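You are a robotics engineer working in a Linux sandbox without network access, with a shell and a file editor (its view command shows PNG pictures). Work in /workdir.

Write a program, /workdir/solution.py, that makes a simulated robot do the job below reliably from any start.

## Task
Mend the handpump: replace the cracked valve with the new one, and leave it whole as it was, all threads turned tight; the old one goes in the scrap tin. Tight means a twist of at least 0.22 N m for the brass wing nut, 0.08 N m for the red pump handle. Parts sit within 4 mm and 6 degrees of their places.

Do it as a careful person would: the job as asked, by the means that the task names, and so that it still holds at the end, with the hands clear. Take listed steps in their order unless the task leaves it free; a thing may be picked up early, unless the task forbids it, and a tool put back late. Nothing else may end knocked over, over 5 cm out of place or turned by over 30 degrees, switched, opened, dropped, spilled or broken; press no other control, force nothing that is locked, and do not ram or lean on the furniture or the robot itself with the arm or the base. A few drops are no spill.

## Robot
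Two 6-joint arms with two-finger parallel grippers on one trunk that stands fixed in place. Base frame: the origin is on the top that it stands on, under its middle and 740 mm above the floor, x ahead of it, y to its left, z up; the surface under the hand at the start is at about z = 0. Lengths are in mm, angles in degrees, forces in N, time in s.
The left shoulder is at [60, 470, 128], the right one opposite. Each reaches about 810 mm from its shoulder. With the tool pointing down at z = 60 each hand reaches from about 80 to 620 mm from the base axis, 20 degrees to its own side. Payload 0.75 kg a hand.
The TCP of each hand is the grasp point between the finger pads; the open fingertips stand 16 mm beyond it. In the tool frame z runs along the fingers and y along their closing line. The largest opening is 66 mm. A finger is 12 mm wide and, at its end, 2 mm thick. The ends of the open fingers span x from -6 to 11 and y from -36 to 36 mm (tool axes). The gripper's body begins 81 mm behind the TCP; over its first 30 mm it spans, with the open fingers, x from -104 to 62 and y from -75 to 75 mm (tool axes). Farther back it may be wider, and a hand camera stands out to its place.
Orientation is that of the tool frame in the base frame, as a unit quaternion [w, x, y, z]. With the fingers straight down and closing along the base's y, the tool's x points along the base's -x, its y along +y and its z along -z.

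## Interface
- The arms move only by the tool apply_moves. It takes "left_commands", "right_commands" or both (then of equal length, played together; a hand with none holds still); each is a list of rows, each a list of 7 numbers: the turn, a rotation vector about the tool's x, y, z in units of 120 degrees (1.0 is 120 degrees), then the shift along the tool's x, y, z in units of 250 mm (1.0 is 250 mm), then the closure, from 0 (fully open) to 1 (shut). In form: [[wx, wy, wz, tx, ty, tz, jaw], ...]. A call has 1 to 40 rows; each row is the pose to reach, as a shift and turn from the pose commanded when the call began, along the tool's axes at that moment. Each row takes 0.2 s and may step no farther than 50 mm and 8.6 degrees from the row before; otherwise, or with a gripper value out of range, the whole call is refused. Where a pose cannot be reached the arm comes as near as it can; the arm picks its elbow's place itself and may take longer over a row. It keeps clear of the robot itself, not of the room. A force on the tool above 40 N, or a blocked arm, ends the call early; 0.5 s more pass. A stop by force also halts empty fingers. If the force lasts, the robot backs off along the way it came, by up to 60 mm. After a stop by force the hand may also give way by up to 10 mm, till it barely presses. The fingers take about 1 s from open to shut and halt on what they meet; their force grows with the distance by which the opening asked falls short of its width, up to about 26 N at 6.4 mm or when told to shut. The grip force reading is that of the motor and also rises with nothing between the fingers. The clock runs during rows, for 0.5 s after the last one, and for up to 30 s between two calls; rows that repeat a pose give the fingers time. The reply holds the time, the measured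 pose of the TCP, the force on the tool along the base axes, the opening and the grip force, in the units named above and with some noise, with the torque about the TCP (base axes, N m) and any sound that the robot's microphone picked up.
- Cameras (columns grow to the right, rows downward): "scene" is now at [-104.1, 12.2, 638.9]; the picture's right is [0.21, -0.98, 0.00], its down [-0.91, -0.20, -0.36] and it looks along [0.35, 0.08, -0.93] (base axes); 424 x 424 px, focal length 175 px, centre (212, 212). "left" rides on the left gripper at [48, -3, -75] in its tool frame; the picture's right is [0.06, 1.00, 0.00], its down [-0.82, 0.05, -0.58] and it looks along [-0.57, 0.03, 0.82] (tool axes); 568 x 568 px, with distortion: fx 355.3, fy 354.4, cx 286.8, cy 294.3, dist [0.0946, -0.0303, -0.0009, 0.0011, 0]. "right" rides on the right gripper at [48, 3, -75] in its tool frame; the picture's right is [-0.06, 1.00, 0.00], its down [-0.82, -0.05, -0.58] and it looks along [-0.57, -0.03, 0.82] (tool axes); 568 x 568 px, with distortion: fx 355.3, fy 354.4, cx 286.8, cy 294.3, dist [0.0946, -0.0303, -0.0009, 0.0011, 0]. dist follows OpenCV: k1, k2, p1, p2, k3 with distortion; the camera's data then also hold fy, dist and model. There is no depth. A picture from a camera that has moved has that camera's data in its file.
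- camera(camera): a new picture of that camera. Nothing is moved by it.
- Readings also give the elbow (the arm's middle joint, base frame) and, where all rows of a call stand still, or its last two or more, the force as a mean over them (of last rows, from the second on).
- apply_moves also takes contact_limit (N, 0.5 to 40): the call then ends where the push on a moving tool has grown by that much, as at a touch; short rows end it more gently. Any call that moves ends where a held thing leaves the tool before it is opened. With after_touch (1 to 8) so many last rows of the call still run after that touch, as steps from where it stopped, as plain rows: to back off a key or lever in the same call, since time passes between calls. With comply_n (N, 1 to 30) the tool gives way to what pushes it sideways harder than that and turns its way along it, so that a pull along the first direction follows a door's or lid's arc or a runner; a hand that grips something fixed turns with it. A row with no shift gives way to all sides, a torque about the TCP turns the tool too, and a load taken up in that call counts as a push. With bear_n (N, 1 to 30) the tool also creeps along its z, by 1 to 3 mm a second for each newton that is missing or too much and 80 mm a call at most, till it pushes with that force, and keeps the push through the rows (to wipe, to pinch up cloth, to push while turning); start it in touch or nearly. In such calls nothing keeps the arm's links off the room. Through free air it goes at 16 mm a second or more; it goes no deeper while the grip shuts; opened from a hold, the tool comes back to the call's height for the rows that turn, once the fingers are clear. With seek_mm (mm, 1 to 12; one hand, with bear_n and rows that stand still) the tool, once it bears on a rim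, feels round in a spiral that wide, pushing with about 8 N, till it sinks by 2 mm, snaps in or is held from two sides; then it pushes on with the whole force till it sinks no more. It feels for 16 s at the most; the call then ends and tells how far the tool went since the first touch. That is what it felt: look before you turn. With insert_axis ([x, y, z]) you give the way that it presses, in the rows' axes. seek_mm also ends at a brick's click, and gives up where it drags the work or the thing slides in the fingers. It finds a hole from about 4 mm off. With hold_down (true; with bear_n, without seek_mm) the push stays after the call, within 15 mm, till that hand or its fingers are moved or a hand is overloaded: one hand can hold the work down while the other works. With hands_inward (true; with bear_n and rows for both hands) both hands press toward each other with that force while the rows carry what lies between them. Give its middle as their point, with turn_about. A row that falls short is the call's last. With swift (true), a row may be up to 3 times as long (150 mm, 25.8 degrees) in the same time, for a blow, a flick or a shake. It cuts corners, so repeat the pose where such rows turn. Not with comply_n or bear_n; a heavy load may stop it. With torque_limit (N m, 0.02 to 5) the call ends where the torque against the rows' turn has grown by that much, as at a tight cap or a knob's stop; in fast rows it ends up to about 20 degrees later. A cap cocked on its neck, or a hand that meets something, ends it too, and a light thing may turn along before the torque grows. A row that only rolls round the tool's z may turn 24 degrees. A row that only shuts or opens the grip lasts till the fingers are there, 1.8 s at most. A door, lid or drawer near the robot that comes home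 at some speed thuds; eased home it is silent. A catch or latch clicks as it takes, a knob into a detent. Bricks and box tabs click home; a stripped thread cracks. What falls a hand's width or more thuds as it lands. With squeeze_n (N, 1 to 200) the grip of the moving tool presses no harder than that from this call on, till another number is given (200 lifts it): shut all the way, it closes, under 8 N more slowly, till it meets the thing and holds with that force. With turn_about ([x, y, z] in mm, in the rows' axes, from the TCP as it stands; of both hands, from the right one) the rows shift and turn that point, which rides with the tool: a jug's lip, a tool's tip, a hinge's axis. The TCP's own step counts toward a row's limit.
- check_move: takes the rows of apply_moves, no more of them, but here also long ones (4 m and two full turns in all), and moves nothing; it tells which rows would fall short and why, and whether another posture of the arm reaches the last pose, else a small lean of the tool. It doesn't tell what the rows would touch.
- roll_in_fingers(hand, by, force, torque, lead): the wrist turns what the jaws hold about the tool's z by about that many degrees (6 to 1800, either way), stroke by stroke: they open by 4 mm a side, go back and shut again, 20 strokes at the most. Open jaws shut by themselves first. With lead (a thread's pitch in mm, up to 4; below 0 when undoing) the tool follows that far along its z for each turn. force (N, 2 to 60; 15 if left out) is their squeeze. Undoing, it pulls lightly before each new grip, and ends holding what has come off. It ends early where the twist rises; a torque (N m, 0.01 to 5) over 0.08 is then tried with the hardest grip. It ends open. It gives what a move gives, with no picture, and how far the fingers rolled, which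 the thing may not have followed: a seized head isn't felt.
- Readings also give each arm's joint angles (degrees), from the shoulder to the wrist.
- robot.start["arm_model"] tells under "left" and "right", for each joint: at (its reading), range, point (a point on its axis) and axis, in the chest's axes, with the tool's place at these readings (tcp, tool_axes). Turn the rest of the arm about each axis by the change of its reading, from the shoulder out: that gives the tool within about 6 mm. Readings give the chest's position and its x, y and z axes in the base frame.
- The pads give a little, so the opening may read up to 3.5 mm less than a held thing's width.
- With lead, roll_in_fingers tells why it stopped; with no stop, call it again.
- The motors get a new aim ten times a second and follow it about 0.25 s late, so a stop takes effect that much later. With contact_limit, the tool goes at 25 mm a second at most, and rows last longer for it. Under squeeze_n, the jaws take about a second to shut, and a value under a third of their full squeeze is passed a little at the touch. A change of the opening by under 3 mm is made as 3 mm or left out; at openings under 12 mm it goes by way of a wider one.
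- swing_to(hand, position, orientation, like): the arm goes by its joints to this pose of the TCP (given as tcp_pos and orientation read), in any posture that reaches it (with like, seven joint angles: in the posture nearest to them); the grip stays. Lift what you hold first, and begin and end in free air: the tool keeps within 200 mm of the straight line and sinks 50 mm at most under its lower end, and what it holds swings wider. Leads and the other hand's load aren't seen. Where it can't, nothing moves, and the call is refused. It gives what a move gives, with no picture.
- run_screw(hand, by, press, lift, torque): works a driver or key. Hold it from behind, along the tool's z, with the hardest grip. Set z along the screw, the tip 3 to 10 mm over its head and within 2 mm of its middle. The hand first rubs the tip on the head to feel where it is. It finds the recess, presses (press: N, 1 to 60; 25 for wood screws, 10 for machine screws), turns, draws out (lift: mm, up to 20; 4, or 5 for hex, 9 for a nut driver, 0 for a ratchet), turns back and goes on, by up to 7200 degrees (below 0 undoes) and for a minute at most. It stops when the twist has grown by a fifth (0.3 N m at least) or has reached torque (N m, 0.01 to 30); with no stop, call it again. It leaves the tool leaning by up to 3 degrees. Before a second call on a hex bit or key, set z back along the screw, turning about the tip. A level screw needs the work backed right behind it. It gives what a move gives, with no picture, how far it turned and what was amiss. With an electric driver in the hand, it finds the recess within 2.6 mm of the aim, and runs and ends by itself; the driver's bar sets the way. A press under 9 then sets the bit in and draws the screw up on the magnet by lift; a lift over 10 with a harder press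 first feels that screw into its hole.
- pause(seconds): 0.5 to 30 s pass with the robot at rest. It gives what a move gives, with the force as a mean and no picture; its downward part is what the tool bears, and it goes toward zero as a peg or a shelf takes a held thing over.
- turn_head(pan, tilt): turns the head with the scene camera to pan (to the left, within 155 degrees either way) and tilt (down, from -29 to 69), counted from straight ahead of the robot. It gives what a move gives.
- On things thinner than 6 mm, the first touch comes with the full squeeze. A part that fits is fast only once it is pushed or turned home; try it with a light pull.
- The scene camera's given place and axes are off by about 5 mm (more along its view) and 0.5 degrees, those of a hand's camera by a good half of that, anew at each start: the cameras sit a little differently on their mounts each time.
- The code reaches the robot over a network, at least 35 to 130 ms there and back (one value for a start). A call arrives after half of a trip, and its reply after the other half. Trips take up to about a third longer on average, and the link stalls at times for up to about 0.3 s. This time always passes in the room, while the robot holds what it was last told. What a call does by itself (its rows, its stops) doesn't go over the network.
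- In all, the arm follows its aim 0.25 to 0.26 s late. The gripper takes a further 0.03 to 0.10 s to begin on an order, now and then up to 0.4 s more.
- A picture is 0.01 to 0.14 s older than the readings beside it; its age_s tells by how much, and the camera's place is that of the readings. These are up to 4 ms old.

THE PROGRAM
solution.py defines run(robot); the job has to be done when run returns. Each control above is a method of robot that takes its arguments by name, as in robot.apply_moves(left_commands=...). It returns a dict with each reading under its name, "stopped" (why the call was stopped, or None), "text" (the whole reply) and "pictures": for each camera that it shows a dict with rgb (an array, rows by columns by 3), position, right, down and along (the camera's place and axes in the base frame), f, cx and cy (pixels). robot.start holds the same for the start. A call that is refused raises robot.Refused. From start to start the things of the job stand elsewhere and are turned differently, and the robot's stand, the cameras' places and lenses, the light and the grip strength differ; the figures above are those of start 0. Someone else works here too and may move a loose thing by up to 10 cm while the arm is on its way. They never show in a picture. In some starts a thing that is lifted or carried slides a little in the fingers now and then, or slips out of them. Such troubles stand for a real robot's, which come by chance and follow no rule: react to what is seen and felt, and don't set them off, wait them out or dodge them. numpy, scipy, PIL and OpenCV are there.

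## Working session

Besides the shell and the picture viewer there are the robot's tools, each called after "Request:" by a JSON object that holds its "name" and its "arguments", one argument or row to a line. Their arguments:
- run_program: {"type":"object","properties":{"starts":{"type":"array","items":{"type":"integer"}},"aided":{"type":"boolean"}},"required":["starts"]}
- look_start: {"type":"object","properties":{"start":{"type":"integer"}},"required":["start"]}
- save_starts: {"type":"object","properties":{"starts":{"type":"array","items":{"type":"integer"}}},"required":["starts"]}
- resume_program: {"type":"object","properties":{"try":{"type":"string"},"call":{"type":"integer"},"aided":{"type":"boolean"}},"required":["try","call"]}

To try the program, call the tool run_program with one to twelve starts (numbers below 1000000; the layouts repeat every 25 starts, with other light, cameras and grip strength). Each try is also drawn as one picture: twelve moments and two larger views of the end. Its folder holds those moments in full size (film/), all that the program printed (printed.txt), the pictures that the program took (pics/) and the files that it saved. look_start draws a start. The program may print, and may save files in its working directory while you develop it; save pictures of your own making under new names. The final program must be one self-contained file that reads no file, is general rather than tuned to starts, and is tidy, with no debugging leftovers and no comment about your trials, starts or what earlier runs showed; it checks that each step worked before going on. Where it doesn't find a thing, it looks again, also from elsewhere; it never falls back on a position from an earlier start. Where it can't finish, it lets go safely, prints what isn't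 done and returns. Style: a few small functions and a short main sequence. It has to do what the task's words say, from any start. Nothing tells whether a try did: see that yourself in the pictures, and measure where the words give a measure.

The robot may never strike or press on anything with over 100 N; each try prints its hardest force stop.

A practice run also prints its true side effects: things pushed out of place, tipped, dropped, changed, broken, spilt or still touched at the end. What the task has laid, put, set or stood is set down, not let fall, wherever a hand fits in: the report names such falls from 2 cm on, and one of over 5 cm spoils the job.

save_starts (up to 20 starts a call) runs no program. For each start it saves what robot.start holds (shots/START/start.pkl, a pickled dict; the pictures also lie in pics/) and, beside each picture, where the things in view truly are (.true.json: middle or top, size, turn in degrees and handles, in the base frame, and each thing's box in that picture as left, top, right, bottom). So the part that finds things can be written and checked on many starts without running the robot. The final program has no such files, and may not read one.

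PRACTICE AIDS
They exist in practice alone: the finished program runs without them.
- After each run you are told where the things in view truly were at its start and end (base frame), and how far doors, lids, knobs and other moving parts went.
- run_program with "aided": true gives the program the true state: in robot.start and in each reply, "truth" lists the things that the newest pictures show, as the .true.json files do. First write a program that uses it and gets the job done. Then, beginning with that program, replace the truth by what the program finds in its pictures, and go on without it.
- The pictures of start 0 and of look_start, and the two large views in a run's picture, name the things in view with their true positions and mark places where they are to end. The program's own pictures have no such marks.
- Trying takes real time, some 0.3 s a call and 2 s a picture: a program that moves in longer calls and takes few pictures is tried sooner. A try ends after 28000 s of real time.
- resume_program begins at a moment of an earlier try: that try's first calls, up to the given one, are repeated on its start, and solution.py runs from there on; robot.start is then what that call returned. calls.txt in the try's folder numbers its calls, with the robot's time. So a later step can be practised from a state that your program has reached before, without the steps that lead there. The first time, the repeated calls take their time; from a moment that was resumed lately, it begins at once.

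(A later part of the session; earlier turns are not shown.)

```bash
cd /workdir; cat src/a_geometry.py src/b_shapes.py src/e_parts.py
```

```text
from contextlib import suppress
from dataclasses import dataclass
from functools import lru_cache

import cv2
import numpy as np
from scipy.spatial import ConvexHull

X, Y, Z = np.eye(3)
HOME = np.eye(4)


class Trouble(Exception):
    """A step that could not be done."""


class Slipped(Trouble):
    """What a hand held has left it."""


# ---------------------------------------------------------------- geometry (mm, degrees)

def rot(v):
    return cv2.Rodrigues(np.radians(np.asarray(v, float)))[0]


def rotvec(R):
    if np.trace(R) > 2.9999:
        return np.degrees([R[2, 1] - R[1, 2], R[0, 2] - R[2, 0], R[1, 0] - R[0, 1]]) / 2
    return np.degrees(cv2.Rodrigues(np.ascontiguousarray(R))[0].ravel())


def pose(R=np.eye(3), p=(0, 0, 0)):
    T = np.eye(4)
    T[:3, :3], T[:3, 3] = R, p
    return T


def frame(axes, p):
    u, _, v = np.linalg.svd(np.transpose(axes))
    return pose(u @ v, p)


def upright(p, angle=0):
    return pose(rot(Z * angle), p)


def inv(T):
    return pose(T[:3, :3].T, -T[:3, :3].T @ T[:3, 3])


def apply(T, points):
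    return np.asarray(points, float) @ T[:3, :3].T + T[:3, 3]


def nudge(x):
    """The pose of a rotation vector and a shift."""
    return pose(rot(x[:3]), x[3:])


def gap(A, B):
    """The nudge that takes pose A to pose B, in A's axes."""
    D = inv(A) @ B
    return np.r_[rotvec(D[:3, :3]), D[:3, 3]]


def carry(T):
    """The matrix that takes a nudge of frame T into the axes that T is given in."""
    R = T[:3, :3]
    return np.block([[R, 0 * R], [np.radians(np.cross(T[:3, 3], R.T).T), R]])


def shift(T, d):
    return pose(p=d) @ T


def turn(T, angle, centre):
    """T turned about the vertical through centre."""
    R = rot(Z * angle)
    return pose(R, centre - R @ centre) @ T


def heading(angle):
    return rot(Z * angle) @ X


def yaw(T):
    return np.degrees(np.arctan2(-T[0, 1], T[1, 1]))


def tilt(T):
    return np.degrees(np.arccos(np.clip(T[2, 2], -1, 1)))


def wrap(angle, period=360):
    return (angle + period / 2) % period - period / 2


def between(A, B, mm, deg):
    g = gap(A, B)
    n = int(max(1, np.ceil(np.linalg.norm(g[3:]) / mm), np.ceil(np.linalg.norm(g[:3]) / deg)))
    return [A @ nudge(g * i / n) for i in range(1, n + 1)]


def tool(p, side, lean, pad=(0, 0, 0)):
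    """Tool pose with its point pad at p, the wrist leaning toward the azimuth side."""
    return pose(rot(Z * side) @ rot(Y * lean) @ np.diag([1., -1, -1]), p) @ pose(p=np.negative(pad))


# ---------------------------------------------------------------- shapes

class Solid:
    """A convex body: its faces, and its edges with the two faces that meet at each."""

    def __init__(self, points, colour=""):
        hull = ConvexHull(points)
        self.points, self.colour = hull.points[hull.vertices], colour
        self.planes = np.unique(hull.equations.round(4), axis=0)
        i, k = np.nonzero(hull.neighbors > np.arange(len(hull.neighbors))[:, None])
        faces = hull.equations[np.c_[i, hull.neighbors[i, k]]]
        ends = hull.points[hull.simplices[i[:, None], (k[:, None] + [1, 2]) % 3]]
        flatness = (faces[:, 0, :3] * faces[:, 1, :3]).sum(1)
        edge = flatness < .9999
        self.ends, self.faces, self.sharp = ends[edge], faces[edge], flatness[edge] < .5
        self.dots = np.vstack([np.linspace(a, b, 2 + int(np.linalg.norm(b - a) / 8)) for a, b in self.ends])

    def distance(self, points):
        return (points @ self.planes[:, :3].T + self.planes[:, 3]).max(1).min()

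    def hides(self, eye, points):
        height, rate = self.planes @ np.r_[eye, 1] + .3, (points - eye) @ self.planes[:, :3].T
        meet = -height / np.where(rate == 0, 1e-9, rate)
        enter, leave = np.where(rate < 0, meet, 0).max(1), np.where(rate < 0, 1, meet).min(1)
        return np.maximum(enter, 0) < np.minimum(leave, 1)


def ring(r, z, x=0, y=0, slant=0, n=40):
    return [[x, y, z] + rot(Y * slant) @ heading(360 * i / n) * r for i in range(n)]


def drum(r, low, high, colour="", y=0):
    return Solid([p for z in (low, high) for p in ring(r, z, y=y, n=40 if r > 12 else 24)], colour)


def block(x, y, low, high, colour="", r=0.):
    """A box of half sizes x and y, its edges rounded by r."""
    ball = np.array([rot(Z * a) @ rot(-Y * b) @ X for a in (0, 30, 60, 90) for b in (0, 30, 60, 90)])
    corner = [x - r, y - r, (high - low) / 2 - r] + r * ball
    return Solid(np.vstack([corner * [i, j, k] for i in (-1, 1) for j in (-1, 1) for k in (-1, 1)])
                 + Z * (low + high) / 2, colour)


def placed(T, shape):
    return [Solid(apply(T, solid.points), solid.colour) for solid in shape]


def box(xs, ys, zs):
    return Solid([[x, y, z] for x in xs for y in ys for z in zs])


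@lru_cache
def fingers(width):
    sections = ((18, (-3.5, 10.5), (-.5, 4)), (-48, (-26, 26), (4, 27)))
    return [Solid([[x, s * (width / 2 + y), z] for z, xs, ys in sections for x in xs for y in ys]) for s in (-1, 1)]


HAND = [box((-22, 22), (-75, 75), (-105, -74)), box((35, 62), (-20, 20), (-100, -73)),
        box((-104, -40), (-35, 35), (-150, -93)), box((-35, 35), (-30, 30), (-240, -105))]

# Each part has its origin under its middle. The pump's frame has the studs along y and x away from the robot.
STUD, STUD_TOP, BASE_TOP, COLLAR_TOP, PLATE_TOP, HEAD, PITCH = 60, 156.5, 10.7, 40.5, 147, 24, 1.25
BASE = [block(43.75, 84, 0, BASE_TOP, "green", 2.5), Solid(ring(39.7, BASE_TOP) + ring(36.9, COLLAR_TOP), "green"),
        drum(4, BASE_TOP, STUD_TOP, y=STUD), drum(4, BASE_TOP, STUD_TOP, y=-STUD)]
BENDS = [ring(10.6, z, x, slant=a, n=16) for x, z, a in
         ((-27, 75.2, 90), (-47.6, 75.2, 90), (-59.2, 72.3, 47), (-70.6, 56, 34))]
BARREL = [drum(29, 0, 100, "green")] + [Solid(a + b, "green") for a, b in zip(BENDS, BENDS[1:])]
PLATE = [block(29, 75, 0, 12, "steel")]
HOLES = [drum(5, 11.9, 12, y=y) for y in (STUD, -STUD)]
PISTON = [drum(23, 0, HEAD), drum(5, HEAD, 150), drum(9, 150, 163, "red"), block(9, 36, 162.5, 177, "red", 4)]
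WING = (8.5, 1.3), (12.3, 1.3), (19.5, 12.3), (19.6, 20.3), (17.4, 22.5), (13.3, 21.9), (8.5, 11.7)
NUT = [drum(9, 0, 12, "brass")] + [Solid([[s * r, y, z] for r, z in WING for y in (-1.7, 1.7)], "brass") for s in (-1, 1)]
KNOB = ring(10.8, 5.2) + ring(10.8, 20.2) + ring(10, 21)
VALVE, OLD_VALVE = [drum(27.8, .9, 5.2, "orange"), Solid(KNOB, "brass")], [drum(27.8, .9, 5.2), Solid(KNOB, "patina")]
TIN = [Solid([p for x in (-48, 48) for y in (-48, 48) for z in (29.5, 30) for p in ring(12, z, x, y, n=16)], "steel")]
LEAFLET = [Solid([[x, y, z] for x, z in ((-96, 0), (50, 265), (96, 0)) for y in (-210, 210)])]
VALVE_SEAT, BARREL_SEAT, PLATE_SEAT, PISTON_SEAT = (upright(Z * z) for z in (30, 35, 135, 51))
BODY = BASE + placed(BARREL_SEAT, BARREL[:1])
SHELL = BODY + placed(PLATE_SEAT, [Solid(PLATE[0].points)])
PUMP = SHELL + placed(PISTON_SEAT, PISTON[1:]) + [drum(9, PLATE_TOP, PLATE_TOP + 12, "brass", y) for y in (STUD, -STUD)]

ROBOT = [drum(52, 0, 45), drum(32, 45, 400), *placed(upright([60, 0, 0]), [drum(95, 0, 90, y=y) for y in (470, -470)])]


# ---------------------------------------------------------------- the things on the top

@dataclass(eq=False)
class Hold:
    """A tool pose in a part's frame, the part's width there give or take play, and a mark against choosing it."""
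    pose: np.ndarray
    width: float
    play: float = 3
    mark: float = 0


class Part:
    """A loose thing: its last known pose, its seat among the pump parts around, and the ways it can rest on the top.

    It looks the same after a turn by period. The job needs one of its holds; spare ones serve to bring it in reach."""

    def __init__(self, name, shape, period, seat=HOME, around=BASE, holds=(), spare=(), fallen=(), opening=52, more=()):
        self.name, self.shape, self.period, self.rests = name, shape, period, [HOME, *fallen]
        self.seat, self.pose, self.around, self.gap = seat, seat, around, 0
        self.holds, self.spare, self.missed, self.opening = list(holds), list(spare), [], opening
        self.dots = np.vstack([solid.dots for solid in shape])
        self.bulk = Solid(np.vstack([solid.points for solid in [*shape, *more]]))

    def over_seat(self, T):
        return np.linalg.norm((T - self.seat)[:2, 3]) < 10 and T[2, 3] > self.seat[2, 3] - 6 and tilt(T) < 20

    def in_seat(self, T):
        return np.all(np.abs(T - self.seat)[:3, 3] < [7, 7, 2.5]) and tilt(T) < 4


def clearance(T, opening, dots):
    """How far the open hand at T stays from the dots."""
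    near = apply(inv(T), dots)
    return min(solid.distance(near) for solid in HAND + fingers(opening))


def lying(radius, roll):
    """The two ways in which a round part lies on its side, along x, propped on a wing or spout."""
    return [pose(rot(Y * 90) @ rot(Z * way * roll), Z * radius) for way in (1, -1)]


def holds_across(rests, point, pad, *width):
    return [Hold(inv(rest) @ tool(point, side, lean, pad), *width)
            for rest in rests for side in (0, 180) for lean in (-42, -20, 0, 20, 45)]


def holds_around(height, leans, pad, width):
    return [Hold(tool(Z * height, side, lean, pad), width) for side in range(0, 360, 10) for lean in leans]


def knob_holds(*leans):
    return holds_around(14, leans, (3.5, 0, 11), 20.5)


def nut_hold(side):
    """The hold on a nut from this side, near a multiple of 90 degrees from its wings: by the wing tips or by the hub."""
    if round(side / 90) % 2:
        return Hold(tool(Z * 15.5, side, 48, (3, 0, 8)), 38.8, mark=10)
    return Hold(tool(Z * 10.5, side, 48, (3.5, 0, 11)), 16.8)


def wing_hold(side):
    """Like the hold on the hub, but with the fingers lying flat above it, on the wings alone."""
    side = round(side / 180) * 180
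    return Hold(tool(Z * 15.5 - 17.5 * heading(side), side, 70, (8.5, 0, 16)), 2, 4)


def handle_hold(side):
    return Hold(tool(Z * 169, side, 55, (3.5, 0, 6)), 17.2, mark=abs(wrap(side - 90, 180)) / 3)


def wing_nut(name, y):
    from_above = [Hold(tool(Z * 15.5, side, lean, (3, 0, 10)), 38.8) for side in (90, 270) for lean in (-25, 0, 25)]
    return Part(f"{name} wing nut", NUT, 180, upright([0, y, PLATE_TOP], 90), SHELL,
                [nut_hold(side) for side in (0, 90, 180, 270)],
                from_above + holds_across(lying(9, 68), (11, 0, 4.5), (3.5, 0, 16), 28, 14), lying(9, 68))


def barrel():
    spout = np.vstack([solid.dots for solid in BARREL[1:]])
    spare = holds_around(91, (-20, 21, 42), (3.5, 0, 8), 57) + holds_across(lying(29, 105), (46, 0, 29), (3.5, 0, 8), 57)
    return Part("barrel", BARREL, 360, BARREL_SEAT, BASE, [Hold(tool(Z * 91, 55, 21, (3.5, 0, 8)), 57)],
                [hold for hold in spare if clearance(hold.pose, 66, spout) > 0], lying(29, 105), 66)


class Bench:
    """The arms, and what is known to stand on the top."""

    def __init__(self, left, right):
        self.arms, self.nuts = (left, right), {"left": wing_nut("left", STUD), "right": wing_nut("right", -STUD)}
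        self.piston = Part("piston", PISTON, 180, PISTON_SEAT, SHELL,
                           [handle_hold(side + skew) for side in (90, -90) for skew in (0, 25, -25)],
                           opening=60, more=[drum(80, HEAD, HEAD + 12)])
        self.plate, self.barrel = Part("plate", PLATE + HOLES, 180, PLATE_SEAT, BODY), barrel()
        self.old, self.new = (Part(name, shape, 1, VALVE_SEAT, BASE, knob_holds(27), knob_holds(0, 42, 47, 56), opening=40)
                              for name, shape in (("cracked valve", OLD_VALVE), ("new valve", VALVE)))
        self.tin = Part("scrap tin", TIN, 90, more=[drum(60, 0, 1)])
        self.parts = [*self.nuts.values(), self.piston, self.barrel, self.old, self.new, self.tin]
        self.fixed, self.leaflet, self.clutter = BASE + placed(inv(left.origin()), ROBOT), None, np.zeros((0, 3))

    def dots(self, but):
        return np.vstack([self.clutter, *(solid.dots for solid in self.fixed),
                          *(apply(part.pose, part.bulk.dots) for part in self.parts if part is not but)])
```

```bash
cd /workdir; cat src/f_looking.py src/g_handling.py
```

```text
# ---------------------------------------------------------------- looking

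REST = {"left": tool((0, 250, 300), 45, 10), "right": tool((170, -480, 300), -60, 10)}

# Views of the pump: side, lean, distance and the height looked at.
VIEWS = {"left": [(50, 15, 320, 130), (90, 45, 300, 80), (90, 55, 210, 80), (70, 35, 240, 130), (70, 15, 210, 130),
                  (10, 0, 260, 130), (-20, 15, 190, 130)],
         "right": [(-55, 10, 320, 130), (-85, 45, 260, 130), (-70, 55, 220, 80), (-40, 55, 260, 80),
                   (-55, 20, 210, 130), (-25, 15, 210, 130)]}

# High views of the top: the point looked at, side and lean.
LOOKOUTS = {"left": [((-40, 160, 0), 30, -10), ((130, -20, 0), 70, -18), ((-70, 40, 0), 60, -5), ((60, 200, 0), 70, -15),
                     ((-110, 220, 0), 0, -5), ((130, -150, 0), 110, 0)],
            "right": [((-40, -290, 0), -25, -10), ((140, -160, 0), -60, -15), ((260, -330, 0), -110, -15),
                      ((-70, -260, 0), -50, 0), ((0, -380, 0), -10, -15)]}


def rest(arm):
    if arm.misses(REST[arm.name]) > 40:
        arm.travel(REST[arm.name])


def make_way(arm, bench):
    for other in bench.arms:
        if other is not arm:
            rest(other)


def find_pump(arm):
    """Look over the middle of the top for the red handle on its green body."""
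    for target in ([160, 60, 130], [200, 140, 130], [200, -40, 130], [300, 60, 130]):
        picture = arm.look(target, 50, 10, 380)
        guesses = [upright(p * [1, 1, 0], a) for p in picture.blobs("red", 220, 400, 4000) for a in range(-90, 90, 10)]
        T, share, doubt = picture.spot(guesses, PUMP, [3, 3, 10, 15, 15, 15], rough=FAR)
        note("find_pump", len(guesses), share, P(T))  # dev
        if share > .65:
            arm.pump = upright(T[:3, 3] * [1, 1, 0], yaw(T))
            return arm.correct(picture, T, HOME, doubt)
    raise Trouble("the pump was not found")


def calibrate(arm):
    seen = sum(arm.learn(arm.look(Z * height, *view), PUMP) for *view, height in VIEWS[arm.name])
    note("calibrated", arm.name, seen, arm.error.ravel(), P(arm.origin()))  # dev
    if seen < 4:
        raise Trouble(f"the {arm.name} hand cannot see the pump well enough")


def spread(T, doubt):
    """The covariance, in T's axes, of turns and shifts that are in doubt along the pump's axes."""
    axes = carry(pose(T[:3, :3].T))
    return axes @ np.diag(np.square(doubt)) @ axes.T


def levelled(T):
    return upright(T[:3, 3], yaw(T)) if tilt(T) < 8 else T


def locate(picture, part, expected, doubt, others=()):
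    """The pose of a part that should be about where expected, if the picture shows it. Nuts and handle may have spun."""
    search = part.shape, spread(expected, doubt), [*others, (HOME, part.around)]
    T, share, _ = picture.spot([expected], *search)
    spins = [expected @ upright(Z * up, a) for a in range(0, 180, 10) for up in (0, -2, 2) if part.period == 180]
    for guesses in spins, *([shift(expected, d)] for d in np.r_[np.eye(3), -np.eye(3)] * doubt[3:] * 3):
        if share < .8:
            other, its_share, _ = picture.spot(guesses, *search)
            if its_share > share + .06:
                T, share = other, its_share
    note("see", part.name, share, gap(expected, T), P(T), tru(part.name, T[:3, 3]))  # dev
    spun = yaw(inv(expected) @ T)
    return T @ upright([0, 0, 0], wrap(spun, part.period) - spun) if share > .5 else None


def see(arm, part, others=(), doubt=(1, 1, 15, 4, 4, 1)):
    """Measure a part that should be about where it was; tells whether it is there."""
    T = locate(arm.picture(), part, part.pose, doubt, others)
    if T is not None:
        part.pose = levelled(T)
    return T is not None


def guesses(picture, bench, part):
    """For each patch of the part's colour and each way of resting there: its poses, turned all round, and what hides it."""
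    solid = max((solid for solid in part.shape if solid.colour), key=lambda solid: np.ptp(solid.points, axis=0)[:2].prod())
    area = np.sort(np.ptp(solid.points, axis=0))[1:].prod()
    known = [(other.pose, other.shape) for other in bench.parts if other is not part]
    for level in {0, BASE_TOP, part.seat[2, 3]}:
        for rest in part.rests:
            middle = apply(rest, solid.points.mean(0))
            for blob in picture.blobs(solid.colour, level + middle[2], area / 5, area * 4)[:6]:
                if (level == 0 or np.linalg.norm(blob[:2]) < 85) and picture.shows(HOME, blob[None], known):
                    poses = [upright(blob, a) @ shift(rest, -middle) for a in range(0, 360 if tilt(rest) else part.period, 15)]
                    yield poses, part.around if level > BASE_TOP else BASE


def recognise(picture, bench, part):
    """Look for a part all over a picture, upright or fallen; tells whether it was found."""
    best = 0
    for poses, around in guesses(picture, bench, part):
        T, share, _ = picture.spot(poses, part.shape, spread(poses[0], [2, 2, 15, 15, 15, 2]), [(HOME, around)], FAR)
        note("spot", part.name, share, picture.cover(T, part.shape), picture.shows(T, part.dots).mean(), P(T), tru(part.name, T[:3, 3]))  # dev
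        possible = part.over_seat(T) or min(solid.distance(apply(T, part.dots)) for solid in BASE[:2]) > -4
        if possible and share > .65 and picture.cover(T, part.shape) > best and picture.shows(T, part.dots).mean() > .65:
            best, part.pose = picture.cover(T, part.shape), levelled(T)
    return best > 0


def look_out(arm, lookout):
    arm.travel(arm.view(*lookout, 390))
    return arm.picture()


def find(arm, bench, part):
    """Look for a part from high up: first with this hand and near where it was, then all over the top."""
    views = [(hand, lookout) for hand in bench.arms for lookout in LOOKOUTS[hand.name]]
    for hand, lookout in sorted(views, key=lambda v: np.linalg.norm(v[1][0] - part.pose[:3, 3]) + 200 * (v[0] is not arm)):
        make_way(hand, bench)
        if recognise(look_out(hand, lookout), bench, part):
            note("found", part.name, P(part.pose), tru(part.name, part.pose[:3, 3]))  # dev
            return make_way(arm, bench)
    raise Trouble(f"the {part.name} was not found")


def chart(bench, pictures):
    """Note where most pictures show neither the bare top nor a known thing, and lay the leaflet's foot into that."""
    grid = np.moveaxis(np.mgrid[-200:480:8., -520:480:8., 0:1][..., 0], 0, -1)
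    top, known = grid.reshape(-1, 3), [(HOME, bench.fixed), *((part.pose, [part.bulk]) for part in bench.parts)]
    votes = sum((picture.has("wood", HOME, top) - .5) * picture.shows(HOME, top, known) for picture in pictures)
    bare = np.sign(votes).reshape(grid.shape[:2])
    bare *= cv2.erode(np.abs(bare), None)
    rim = (bare < 0) & (cv2.dilate(bare, None) > 0)
    bench.clutter = np.vstack([grid[rim] + Z * z for z in (5, 35)])

    def best_at(angle):
        near = (grid[:71, :71] - grid[35, 35]) @ rot(Z * angle)
        outside = (np.abs(near) - LEAFLET[0].points.max(0))[..., :2].max(2)
        match = cv2.filter2D(bare, -1, np.sign(outside) * (np.abs(outside) < 24) * (near[..., 0] < 30), borderType=0)
        return match.max(), upright(top[match.argmax()], angle)

    bench.leaflet = placed(max(map(best_at, range(-40, 41, 2)), key=lambda fit: fit[0])[1], LEAFLET)[0]
    note("leaflet", bench.leaflet.points.round().tolist())  # dev


def survey(left, right):
    """Learn where the pump, the new valve and the tin are, and how each arm errs."""
    find_pump(left)
    pictures = {}
    for arm in (left, right):
        calibrate(arm)
        pictures[arm] = [look_out(arm, lookout) for lookout in LOOKOUTS[arm.name]]
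        rest(arm)
        right.pump = right.pump if arm is right else left.origin()
    bench = Bench(left, right)
    for arm, part in ((left, bench.new), (right, bench.tin)):
        if not any(recognise(picture, bench, part) for picture in pictures[arm]):
            find(arm, bench, part)
    chart(bench, pictures[left] + pictures[right])
    return bench


# ---------------------------------------------------------------- taking, carrying and setting down

CORNERS = np.vstack([solid.points for solid in HAND + fingers(66)])
SPOTS = [(-10, 165), (20, 210), (-40, 220), (80, 120), (45, -150), (100, -160), (140, -40), (195, -158), (215, -130), (200, -380), (300, -250), (270, -380)]


def comfort(arm, bench, T, opening, dots):
    """How well the hand can stand at T: with room to the dots and the leaflet, and with its wrist near the robot."""
    corners = apply(T, CORNERS)
    if corners[:, 2].min() < -5 or not arm.reaches(T):
        return -99
    elbow, wrist = apply(inv(arm.origin()), arm.chain(arm.posture(T))[1][[2, 4]])
    links = np.vstack([np.linspace(elbow, wrist, 15), np.linspace(wrist, apply(T, -Z * 90), 5)])
    room = min(clearance(T, opening, dots), bench.leaflet.distance(corners), bench.leaflet.distance(links) - 30)
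    return min(room, 22) - arm.wrist(T)[0] / 100 if room > -8 else -99


def free_places(bench, part):
    """The poses in which a part can rest for a while elsewhere on the bare top, the nearest first."""
    dots, spots = bench.dots(part), sorted((np.linalg.norm(spot - part.pose[:2, 3]), spot) for spot in SPOTS)
    poses = [upright([*spot, 0], a) @ rest for way, spot in spots if way > 15 for a in range(0, 360, 30) for rest in part.rests]
    return [T for T in poses if part.bulk.distance(apply(inv(T), dots)) > 15]


def next_grip(arm, bench, part, holds):
    """The hand and hold to grip a part with. Where arm has no room for one of holds yet, also the places to move it to."""
    dots, grips, goals, places, best = bench.dots(part), [(arm, hold) for hold in holds], [], [], (-90,)

    def suits(hand, hold, T):
        against = hold.mark + 3 * (hand is not arm) + 4 * part.missed.count(hold) * (T is part.pose)
        return comfort(hand, bench, T @ hold.pose, part.opening, dots) - against

    for cost in range(0, 48, 12):
        for score, hand, hold in sorted(((suits(*grip, part.pose) - cost, *grip) for grip in grips), key=lambda g: -g[0])[:12]:
            if score > best[0] and hand.may_go(part.pose @ hold.pose):
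                best = score, hand, hold, goals
        if best[0] > -cost or best[1:] and part.over_seat(part.pose):
            break
        places = places or free_places(bench, part)
        goals = [T for T in places if any(suits(*grip, T) > 5 for grip in grips)]
        grips = [(hand, hold) for hand in bench.arms for hold in part.holds + part.spare if any(suits(hand, hold, T) > 5 for T in goals)]
    if not best[1:]:
        raise Trouble(f"no hand can get at the {part.name}")
    note("take", part.name, best[1].name, best[0], len(best[3]), H(part.pose @ best[2].pose))  # dev
    return best[1:]


def close_on(arm, part, hold, way_in):
    """Go to a hold on a part by this last shift, and grip; tells whether the part is in the fingers."""
    goal = part.pose @ hold.pose
    arm.move(shift(goal, -way_in))
    arm.settle(shift(goal, -way_in), 2)
    arm.move(goal, mm=10)
    arm.settle(goal, 1.8, 3)
    before = gap(goal, arm.here())  # dev
    width = arm.grip(0)
    note("grip", part.name, hold.width, before, S(arm), tru(part.name, part.pose[:3, 3]))  # dev
    if abs(width - hold.width) < hold.play:
        arm.load, arm.held, arm.narrowest = part, inv(arm.here()) @ part.pose, width - hold.play * 1.7
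        arm.held[1, 3] = inv(hold.pose)[1, 3]
    else:
        arm.grip(part.opening)
    return arm.load is part


def let_go(arm):
    part, arm.load = arm.load, None
    part.pose = levelled(arm.here() @ arm.held)
    arm.grip(part.opening)


def pick_up(arm, bench, part, hold):
    """Go over a part and grip it if it is still there; if not, find it. Tells whether the hand holds it."""
    expected = part.pose
    make_way(arm, bench)
    arm.rise()
    arm.grip(part.opening)
    part.missed.append(hold)
    arm.travel(shift(expected @ hold.pose, Z * 30))
    if not see(arm, part):
        find(arm, bench, part)
    elif np.linalg.norm(gap(expected, part.pose)) < 15 and close_on(arm, part, hold, -Z * 15):
        part.missed.clear()
    return arm.load is part


def take(arm, bench, part, holds=None):
    """Grip a part by one of its holds. If need be, first stand it up or move it to where that can be done."""
    for _ in range(12):
        if arm.load is part:
            return
        hand, hold, goals = next_grip(arm, bench, part, holds or part.holds)
        if pick_up(hand, bench, part, hold) and goals:
            put(hand, bench, goals)
            rest(hand)
    raise Trouble(f"the {part.name} could not be gripped")


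def bring(arm, T):
    """Carry the held part to pose T, with its foot above the studs on the way."""
    goal = T @ inv(arm.held)
    arm.travel(goal, max(HIGH, STUD_TOP + 22 + goal[2, 3] - T[2, 3]))
    arm.settle(goal, 2)


def lower(arm, height):
    """Go straight down till the held part is at this height or stands on something; gives the part's pose."""
    start = arm.here()
    way = (start @ arm.held)[2, 3] - height
    for down in np.arange(2, way + 12, 2):
        arm.move(shift(start, -Z * down))
        sunk = start[2, 3] - arm.here()[2, 3]
        note("  down", down, gap(start, arm.here()) @ carry(pose(start[:3, :3])).T, arm.get("force"))  # dev
        if sunk > way or down > sunk + 12 or arm.get("force")[2] > 5:
            break
    arm.move(shift(arm.here(), -Z))
    return arm.here() @ arm.held


def facing(arm, spots, sides):
    """The poses of the held part, upright at these spots, at which the wrist leans toward these sides."""
    x, y, _ = -inv(arm.held)[:3, 2]
    return [upright([*spot, 0][:3], side - np.degrees(np.arctan2(y, x))) for spot in spots for side in sides]


def best_place(arm, bench, places):
    """Of these poses for the held part, the first that leaves ample room, or else the one that leaves most."""
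    part, dots = arm.load, bench.dots(arm.load)

    def score(T):
        room = comfort(arm, bench, T @ inv(arm.held), part.opening, dots), part.bulk.distance(apply(inv(T), dots))
        return min(*room, 12) - tilt(T) / 5

    for T in sorted(places, key=score, reverse=True)[:12]:
        if score(T) > -90 and arm.may_go(T @ inv(arm.held)):
            note("place", part.name, score(T), P(T), H(T @ inv(arm.held)))  # dev
            return T
    raise Trouble(f"there is no place for the {part.name}")


def set_down(arm, bench, place):
    """Set the held part down at a place just under it, and see where it stands."""
    part = arm.load
    arm.move(shift(place, Z * 8) @ inv(arm.held), mm=8)
    lower(arm, place[2, 3] - 2)
    let_go(arm)
    part.pose[2, 3] = place[2, 3]
    arm.move(shift(arm.here(), Z * 30), mm=10)
    if not see(arm, part):
        find(arm, bench, part)


def put(arm, bench, places):
    place = best_place(arm, bench, places)
    bring(arm, shift(place, Z * 20))
    set_down(arm, bench, place)


def put_aside(arm, bench, part, spots, sides):
    take(arm, bench, part)
    put(arm, bench, facing(arm, spots, sides))


def line_up(arm, goal, eye):
    """Hold the held part at goal, as the camera of the arm eye sees it among the pump parts around its seat."""
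    part = arm.load
    for _ in range(4):
        picture, hand = eye.picture(), [arm.hand()]
        eye.learn(picture, part.around, hand + [(arm.here() @ arm.held, part.shape)])
        T = locate(picture, part, arm.here() @ arm.held, (4, 4, 8, 2, 2, 3), hand)
        if T is None:
            raise Trouble(f"the {part.name} cannot be seen in the hand")
        arm.held = inv(arm.here()) @ T
        note("  line_up", gap(goal, T))  # dev
        if np.abs(gap(goal, T) / [1, 1, 1, .6, .6, 1.5]).max() < 1:
            return
        arm.move(goal @ inv(arm.held), mm=5, deg=3)
        arm.settle(goal @ inv(arm.held), .6, 8)
    if np.abs(gap(goal, arm.here() @ arm.held)).max() > 3:
        raise Trouble(f"the {part.name} does not line up")


def insert(arm, seat, mouth, eye):
    """Lower the held part into its seat, whose mouth is at this height; where it catches, try a little beside."""
    part = arm.load
    for aside in ((0, 0), (0, 0), (0, 0), (0, -1), (0, 1), (1, 0), (-1, 0), (0, 0)):
        line_up(arm, shift(seat, [*aside, mouth + 3 - seat[2, 3]]), eye)
        above, reached = arm.here(), lower(arm, seat[2, 3] + .5)
        reached[2, 3] = max(reached[2, 3], seat[2, 3])
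        seen = locate(eye.picture(), part, reached, (2, 2, 3, 2, 2, 2), [arm.hand()])
        note("insert", part.name, aside, P(reached), tru(part.name, reached[:3, 3]))  # dev
        if seen is not None and part.in_seat(seen):
            return
        arm.move(shift(above, Z * 5), mm=5)
    raise Trouble(f"the {part.name} does not go into its seat")


def leave_seated(arm, eye):
    """Let go of the part just fitted, and see that it stays in its seat."""
    part = arm.load
    let_go(arm)
    if not (see(eye, part, [arm.hand()]) and part.in_seat(part.pose)):
        raise Trouble(f"the {part.name} is not in its seat")
```

```bash
cd /workdir; ls; cat x8.py
```

```text
__pycache__
bak
build.py
core.py
core_old.py
d0.py
dev.py
dr
dry.py
dv.py
ed.py
ev.py
lg
old
parts.py
pics
pl.py
plan1.py
plan2.py
plan3.py
plan4.py
plan5.py
prog.py
runs
s1.py
s2.py
s3.py
s4.py
s5.py
s6.py
s7.py
see.py
shapefit.py
sheet.py
shots
solution.py
src
st.py
start0
t2.py
t5.py
t6.py
t7.py
t8.py
t_cl.py
t_cl2.py
t_find.py
t_find2.py
t_h.py
t_p5.py
t_plan.py
t_sc.py
t_tq.py
t_w.py
t_w2.py
t_w3.py
t_z.py
t_z2.py
v
vis.py
world.py
x0.py
x1.py
x2.py
x4.py
x5.py
x6.py
x7.py
x8.py
import os
START=int(os.getcwd().split('start')[1].split('_')[0]) if 'start' in os.getcwd() else 0
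def away(arm,nut):
    arm.move(back(arm.here(), 10), back(tool(nut.pose[:3, 3] + Z * 22, np.mean(SIDES[arm.name]), 48), 22))
def loosen(arm,bench,slow=False):
    nut=bench.nuts[arm.name];on_stud(arm,bench,nut)
    side=face_nut(arm,nut,UP)
    if slow:
        if grip_nut(arm,nut,nut_hold(side-yaw(nut.pose))):
            start=arm.here()
            with suppress(Slipped):
                for more in np.arange(1.5,min(SIDES[arm.name][1]-side,45),1.5):
                    arm.follow([turn(start,more,nut.seat[:3,3])]);note('  tighten',more,yaw(arm.here())-yaw(start),S(arm),tru('nut',start[:3,3]))
            note('turned',S(arm));let_go(arm)
    else:
        stroke_up(arm,nut,side)
        if SIDES[arm.name][1]-side<45: stroke_up(arm,nut,face_nut(arm,nut,UP))
    away(arm,nut)
def guard(bench,*a):
    try: persist(bench,*a)
    except Trouble as t: note('GAVE UP',t)
def tight_test(L,R,b,steps):
    A,B=(L,R) if START in(0,3) else (R,L)
    for k in range(12):
        checkpoint('t%d'%k,L,R,b)
        guard(b,loosen,A);guard(b,fit_nut,B)
        if NOW['t']>800: break
    checkpoint('end',L,R,b)
    guard(b,fit_nut,A);guard(b,fit_nut,B);guard(b,square_handle,L)
    note('STEP breakaway')
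    for arm in (A,B): guard(b,loosen,arm,True)
def nut_test(L,R,b,steps):
    A=L if START==23 else R;nut=b.nuts[A.name];rng=np.random.default_rng(START);guard(b,*steps[A is R][1:])
    for k in range(14):
        if NOW['t']>950: break
        checkpoint('n%d'%k,L,R,b)
        guard(b,take,A,nut)
        if A.load:
            if A is L: A.travel(tool((30,200,35),rng.uniform(-25,70),-5))
            else: A.travel(tool((240,-360,35),rng.uniform(-110,-50),-5))
            A.load=None;A.grip(52);nut.pose=upright(A.here()[:3,3]*[1,1,0]);A.rise()
        with suppress(Trouble): find(A,b,nut)
def short_test(L,R,b,steps):
    for i,s in enumerate(steps[:3]): checkpoint(str(i),L,R,b);guard(b,*s[1:])
full=run
def run(robot):
    test={0:tight_test,3:tight_test,13:tight_test,17:tight_test,23:nut_test,4:nut_test,5:short_test}.get(START)
    if not test: return full(robot)
    L,R=Arm(robot,'left'),Arm(robot,'right');b=survey(L,R);test(L,R,b,plan(L,R,b))
    for arm in (L,R): rest(arm)
```

```bash
cd /workdir; cat st.py; cat dry.py; cat build.py; cat lg
```

```text
# strokes digest: st.py run start from_ck to_ck
import sys,re
r,s=int(sys.argv[1]),sys.argv[2];on=False;line='';gapv=None;see=None;T=''
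num=r'(-?[\d.]+)'
def ty(l):
    m=re.search(r'yaw (\S+) tilt (\S+) z \[(\S+),',l.split('TRUE')[-1]);return '%s/%s%s'%(m[1][:-2],m[3][:-2],'t'+m[2] if m[2]!='0' else '') if m else ''
def mz(l): return re.search(r'M\[.*, (\S+)\] w',l)[1]
out=[]
for l in open('runs/%03d_start%s/log.txt'%(r,s)):
    if 'CHECKPOINT' in l:
        c=l.split()[-1]
        if c==sys.argv[3]: on=True
        if c==sys.argv[4]: break
    if not on: continue
    t=l.split()[0] if l.strip() else ''
    if ' gap ' in l: gapv=float(l.split()[-1])
    elif ' see ' in l and 'nut' in l: see=re.search(r'yaw (\S+)',l)[1]
    elif ' grip ' in l and 'nut' in l: out.append('%s %s gap%.1f seen%.0f T%s side%s w%s '%(t.split('.')[0],l.split()[3][0],gapv or 0,float(see),ty(l),re.search(r'side (\S+)',l)[1],re.search(r' w([\d.]+)/',l)[1]))
    elif 'STOP' in l and out: out[-1]+='STOP(%s s%s M%s T%s) '%('tq' if 'torque' in l or 'twist' in l else l.split('STOP')[1][18:40],re.search(r'side (\S+)',l)[1],mz(l),ty(l))
    elif '  tighten' in l: out[-1]+='%.0f:%.0f,'%(100*float(mz(l)),float(ty(l).split('/')[0])) if 'D' in sys.argv else '%.0f,'%(100*float(mz(l)))
    elif ' turned ' in l: out[-1]+=' ->s%s M%s w%s'%(re.search(r'side (\S+)',l)[1],mz(l),re.search(r' w([\d.]+)/',l)[1])
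    elif re.search('STEP|TROUBLE|CHECKP|GAVE|on stud',l): out.append(re.sub(r' +',' ',l.strip())[:90])
a=[int(x) for x in sys.argv[5:] if x!='D']
print('\n'.join(x[:230] for x in (out[a[0]:a[1] if a[1:] else None] if a else out)))
# kinematic dry run of prog.run over layouts: python3 dry.py starts... 
import re,sys,inspect,collections
from pl import *
import prog
S0=dict(s=0,bench=None,want=0,worst={},move={})
def quat(R):
    v=np.radians(rotvec(R));a=np.linalg.norm(v);return [np.cos(a/2),*(v/a*np.sin(a/2))]
def where():
    n=[f.function for f in inspect.stack(0)][::-1];n=[x for x in n if x not in('<module>','run','send','follow','move','where','audit','main','settle','<genexpr>','<lambda>','call')];return '/'.join(n[-3:])
def audit(arm,G,q):
    T=inv(arm.origin())@G;s=S0['s'];Pn,r,n0=body(arm.name,T,arm.get('grip_width'),q);b=S0['bench'];d={}
    own=Pn[:n0];extra=apply(T@arm.held,np.vstack([x.dots for x in arm.load.shape])[::5]) if arm.load else np.zeros((0,3))
    if arm.load and arm.load.name=='piston': extra=np.vstack([extra,apply(T@arm.held@upright(Z*24,-25),PLATE[0].dots)])
    A=np.vstack([Pn,extra]);R=np.r_[r,np.zeros(len(extra))]
    d['leaf']=(sbox(apply(LEAF[s],A),[0,-210,0],[40,210,303])-R).min()
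    for k in('mast','ring'): d[k]=(OB[k](A)-R).min()
    d['bases']=min(scyl(np.vstack([own,extra]),-70,y,90,0,90).min() for y in(390,-550))
    free=arm.load is not None and np.hypot(*((T@arm.held)[:2,3]-(arm.load.seat if arm.load.seat is not None else HOME)[:2,3]))>3
    B=A if free else Pn;RB=R if free else r
    if not(S0.get('nutwork')): d['studs']=(OB['studs'](B)-RB).min()
    d['base']=(OB['base'](B)-RB).min()
    for p in (b.parts if b else []):
        if p is arm.load or (p.name=='piston' and any(a.load is b.plate for a in S0['arms'])) or p is S0.get('target') or p.pose is None or any(a.load is p for a in S0['arms']): continue
        Q=apply(inv(p.pose),B);near=np.linalg.norm(Q[:,:2],axis=1)<160
        if near.any(): d[p.name]=min(((Q[near]@so.planes[:,:3].T+so.planes[:,3]).max(1)-RB[near]).min() for so in p.shape)
    for a in S0['arms']:
        if a is not arm:
            o,ro,_=body(a.name,a.here(),66,a.joints());from scipy.spatial import cKDTree
            dd,i=cKDTree(o[::3]).query(Pn[::3]);d['other']=(dd-ro[::3][i]-r[::3]).min()
    d['limit']=np.minimum(q-LIM[:,0],LIM[:,1]-q).min()*3+5
    k=min(d,key=d.get);tag=arm.name[0]+' '+where()+' '+(arm.load.name if arm.load else S0['target'].name if S0.get('target') else '')
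    if d[k]<S0['worst'].get((tag,k),(LIMIT,))[0]: S0['worst'][tag,k]=(d[k],s,T[:3,3].round().astype(int).tolist(),np.round(q).astype(int).tolist() if k=='limit' else '')
def send(arm,poses,**o):
    q=arm.joints();n=arm.name+'_';Arm.reply=dict(Arm.reply)
    for i,G in enumerate(poses):
        g=gap(arm.command,G);assert np.linalg.norm(g[:3])<8.6 and np.linalg.norm(g[3:])<50
        arm.command=G;q=arm.solve(G,q);S0['rows']+=1
        if np.abs(gap(G,arm.chain(q)[2])).max()>1: S0.get('un')==where() or S0.update(un=where()) or print('unreachable',S0['s'],where(),(G[:3,3]-O).round())
        if np.linalg.norm(g)>1.5: audit(arm,G,q)
    arm.reply[n+'tcp_pos']=G[:3,3];arm.reply[n+'orientation']=quat(G[:3,:3]);arm.reply[n+'joint angles']=np.insert(q,2,0)
    arm.reply[n+'grip_width']=S0['want'] if arm.jaw==1 and not arm.load else arm.get('grip_width') if arm.jaw==1 else 66*(1-arm.jaw)
Arm.send=send;Arm.may_go=Arm.reaches;Arm.SOFT=np.zeros(6)
def fol(arm,path,**o):
    q=arm.joints();poses=[arm.command]
    for T in path:
        q=arm.aim(T,q);q[0]=min(q[0],arm.WAIST+1);poses+=between(poses[-1],arm.chain(q)[2],45,8.5)
    send(arm,poses[1:])
Arm.follow=fol;Arm.settle=lambda *a,**k:None
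class Pic:
    def shows(s,T,p,o=()): return 1
    def has(s,c,T,p):
        p=apply(T,p)+Z*2;return 1.*((OB['ring'](p)>0)&(sbox(apply(pose(rot(Y*29))@LEAF[S0['s']],p),[0,-210,-9],[250,210,303])>0))
Arm.picture=lambda a:Pic();Arm.learn=lambda *a,**k:True
def patch(name,f): setattr(prog,name,f)
_init=Arm.__init__
def init(a,*x): _init(a,*x);a.pump=pose(p=O);S0['arms'].append(a)
Rb.Refused=ZeroDivisionError
Arm.__init__=init
_b=Bench.__init__
def binit(b,*x): _b(b,*x);S0['bench']=b
_chart=prog.chart
def chart(b,ps):
    if S0['s'] in(0,10,13,2,21,3,5,9):
        import dv;ps=[dv.pic(30,S0['s'],n) for n in [*range(9,15),*range(21,26)]]
    _chart(b,ps);c=b.leaflet.points;true=apply(inv(LEAF[S0['s']]),[[0,-210,0],[0,210,0]])
    if 'LF' in prog.os.environ: print(S0['s'],[(c[np.linalg.norm(c-t,axis=1).argmin()]-t)[:2].round().tolist() for t in true],len(b.clutter))
patch('chart',chart)
Bench.__init__=binit
patch('find_pump',lambda a:a.look([160,60,130]-O,50,10,380))
def spot(p,bench,part):
    L=LAY[S0['s']]
    if part.name=='new valve' and part.pose is part.seat: part.pose=upright([*S0['move'].get('valve',L['valve'][0]),0]-O)
    if part.name=='scrap tin' and part.pose is part.seat: t=L['tin'] or LAY[0]['tin'];part.pose=upright([*t[0],0]-O,t[1])
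    return True
patch('recognise',spot)
def see_nut(arm,nut):
    nut.pose=upright([*nut.seat[:2,3],nut.pose[2,3]],yaw(nut.pose));nut.gap=nut.pose[2,3]-147;return True
patch('see_nut',see_nut)
patch('locate',lambda p,part,T,*a,**k:T.copy())
patch('comes_off',lambda arm:(arm.here()@arm.held)[2,3]>154.5)
_c=prog.close_on
def close_on(arm,part,hold,*a):
    S0['want']=hold.width;r=_c(arm,part,hold,*a)
    if part.name=='piston': arm.held=min((inv(handle_hold(s).pose) for s in(90,-90)),key=lambda h:np.linalg.norm(gap(h,arm.held)))
    return r
patch('close_on',close_on)
def wrapf(name,key,val):
    f=getattr(prog,name,None)
    def call(*a,**k):
        old=S0.get(key);S0[key]=val(a)
        try: return f(*a,**k)
        finally: S0[key]=old
    if f: patch(name,call)
wrapf('take','target',lambda a:a[2]);wrapf('set_down','target',lambda a:a[0].load);wrapf('square_handle','target',lambda a:a[1].piston)
for n in('remove_nut','fit_nut'): wrapf(n,'nutwork',lambda a:1);wrapf(n,'target',lambda a:a[1].nuts[a[0].name])
def lower(arm,most):
    T=arm.here()@arm.held;s=arm.load.seat;floor=(154.4 if 'nut' in arm.load.name else s[2,3]) if np.hypot(*(T[:2,3]-s[:2,3]))<5 else 0
    arm.move(shift(arm.here(),Z*(floor-T[2,3])));return arm.here()@arm.held
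patch('lower',lower);patch('checkpoint',lambda *a:None)
def comes_tight(arm,angle,*a):
    turn_nut(arm,angle,8);return (arm.here()@arm.held)[2,3]<147.1
patch('comes_tight',comes_tight)
LIMIT=int(prog.os.environ.get("LIM",12))
if 'V' in prog.os.environ: patch('note',lambda *a:print(S0['s'],*[('%.0f'%x if isinstance(x,float) else x) for x in a]) if a[0] in('take','place','TROUBLE') and re.search(prog.os.environ['V'],str(a[1])) else None)
if __name__=='__main__':
    for s in map(int,sys.argv[1:]):
        S0.update(s=s,bench=None,arms=[],rows=0,back=0);prog.START=s if 'K' in prog.os.environ else 99
        try: prog._run(Rb);print(s,'rows',S0['rows'])
        except Trouble as t: print(s,'TROUBLE',t,[f.name for f in traceback.extract_tb(t.__traceback__)][-4:],[S(a) for a in S0['arms']])
    for (tag,k),v in S0['worst'].items(): print(tag,'|',k,'%.0f'%v[0],'s%d'%v[1],*v[2:])
import sys,glob
final='final' in sys.argv
files=sorted(glob.glob('/workdir/src/[a-y]_*.py'))
text=''.join(open(f).read() for f in files)
if final: text='\n'.join(l for l in text.split('\n') if not l.endswith('# dev')).rstrip()+'\n'
else:
    for x in sys.argv[1:]: text+='\n'+open('/workdir/'+x).read()
    text+='\n'+open('/workdir/src/z_dev.py').read()
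open('/workdir/solution.py','w').write(text)
if not final: open('/workdir/prog.py','w').write(text)
compile(text,'solution.py','exec');print(len(text.split('\n')),'lines')
#!/bin/bash
# lg run start pattern [cut] [from-checkpoint] [to-checkpoint]
awk -v a="CHECKPOINT $5\$" -v b="CHECKPOINT $6\$" -v all="$5" 'all==""||$0~a{f=1} $0~b{exit} f' runs/$(printf %03d $1)_start$2/log.txt | grep -E "$3|Error" | grep -v '^ *raise\|^  File' | sed -E 's/TRUE\[/T[/; s/ +/ /g; s/\[ /[/g; s/ tilt / t/g; s/^ //; s/; the commanded pose is now the measured one//; s/ wing nut/ nut/; s/stopped in row//; s/\(the readings are from after th[a-z]*//; s/ M\[[^]]*\]( w[0-9.]+\/0\.[0-9])/\1/' | cut -c1-${4:-190}
```

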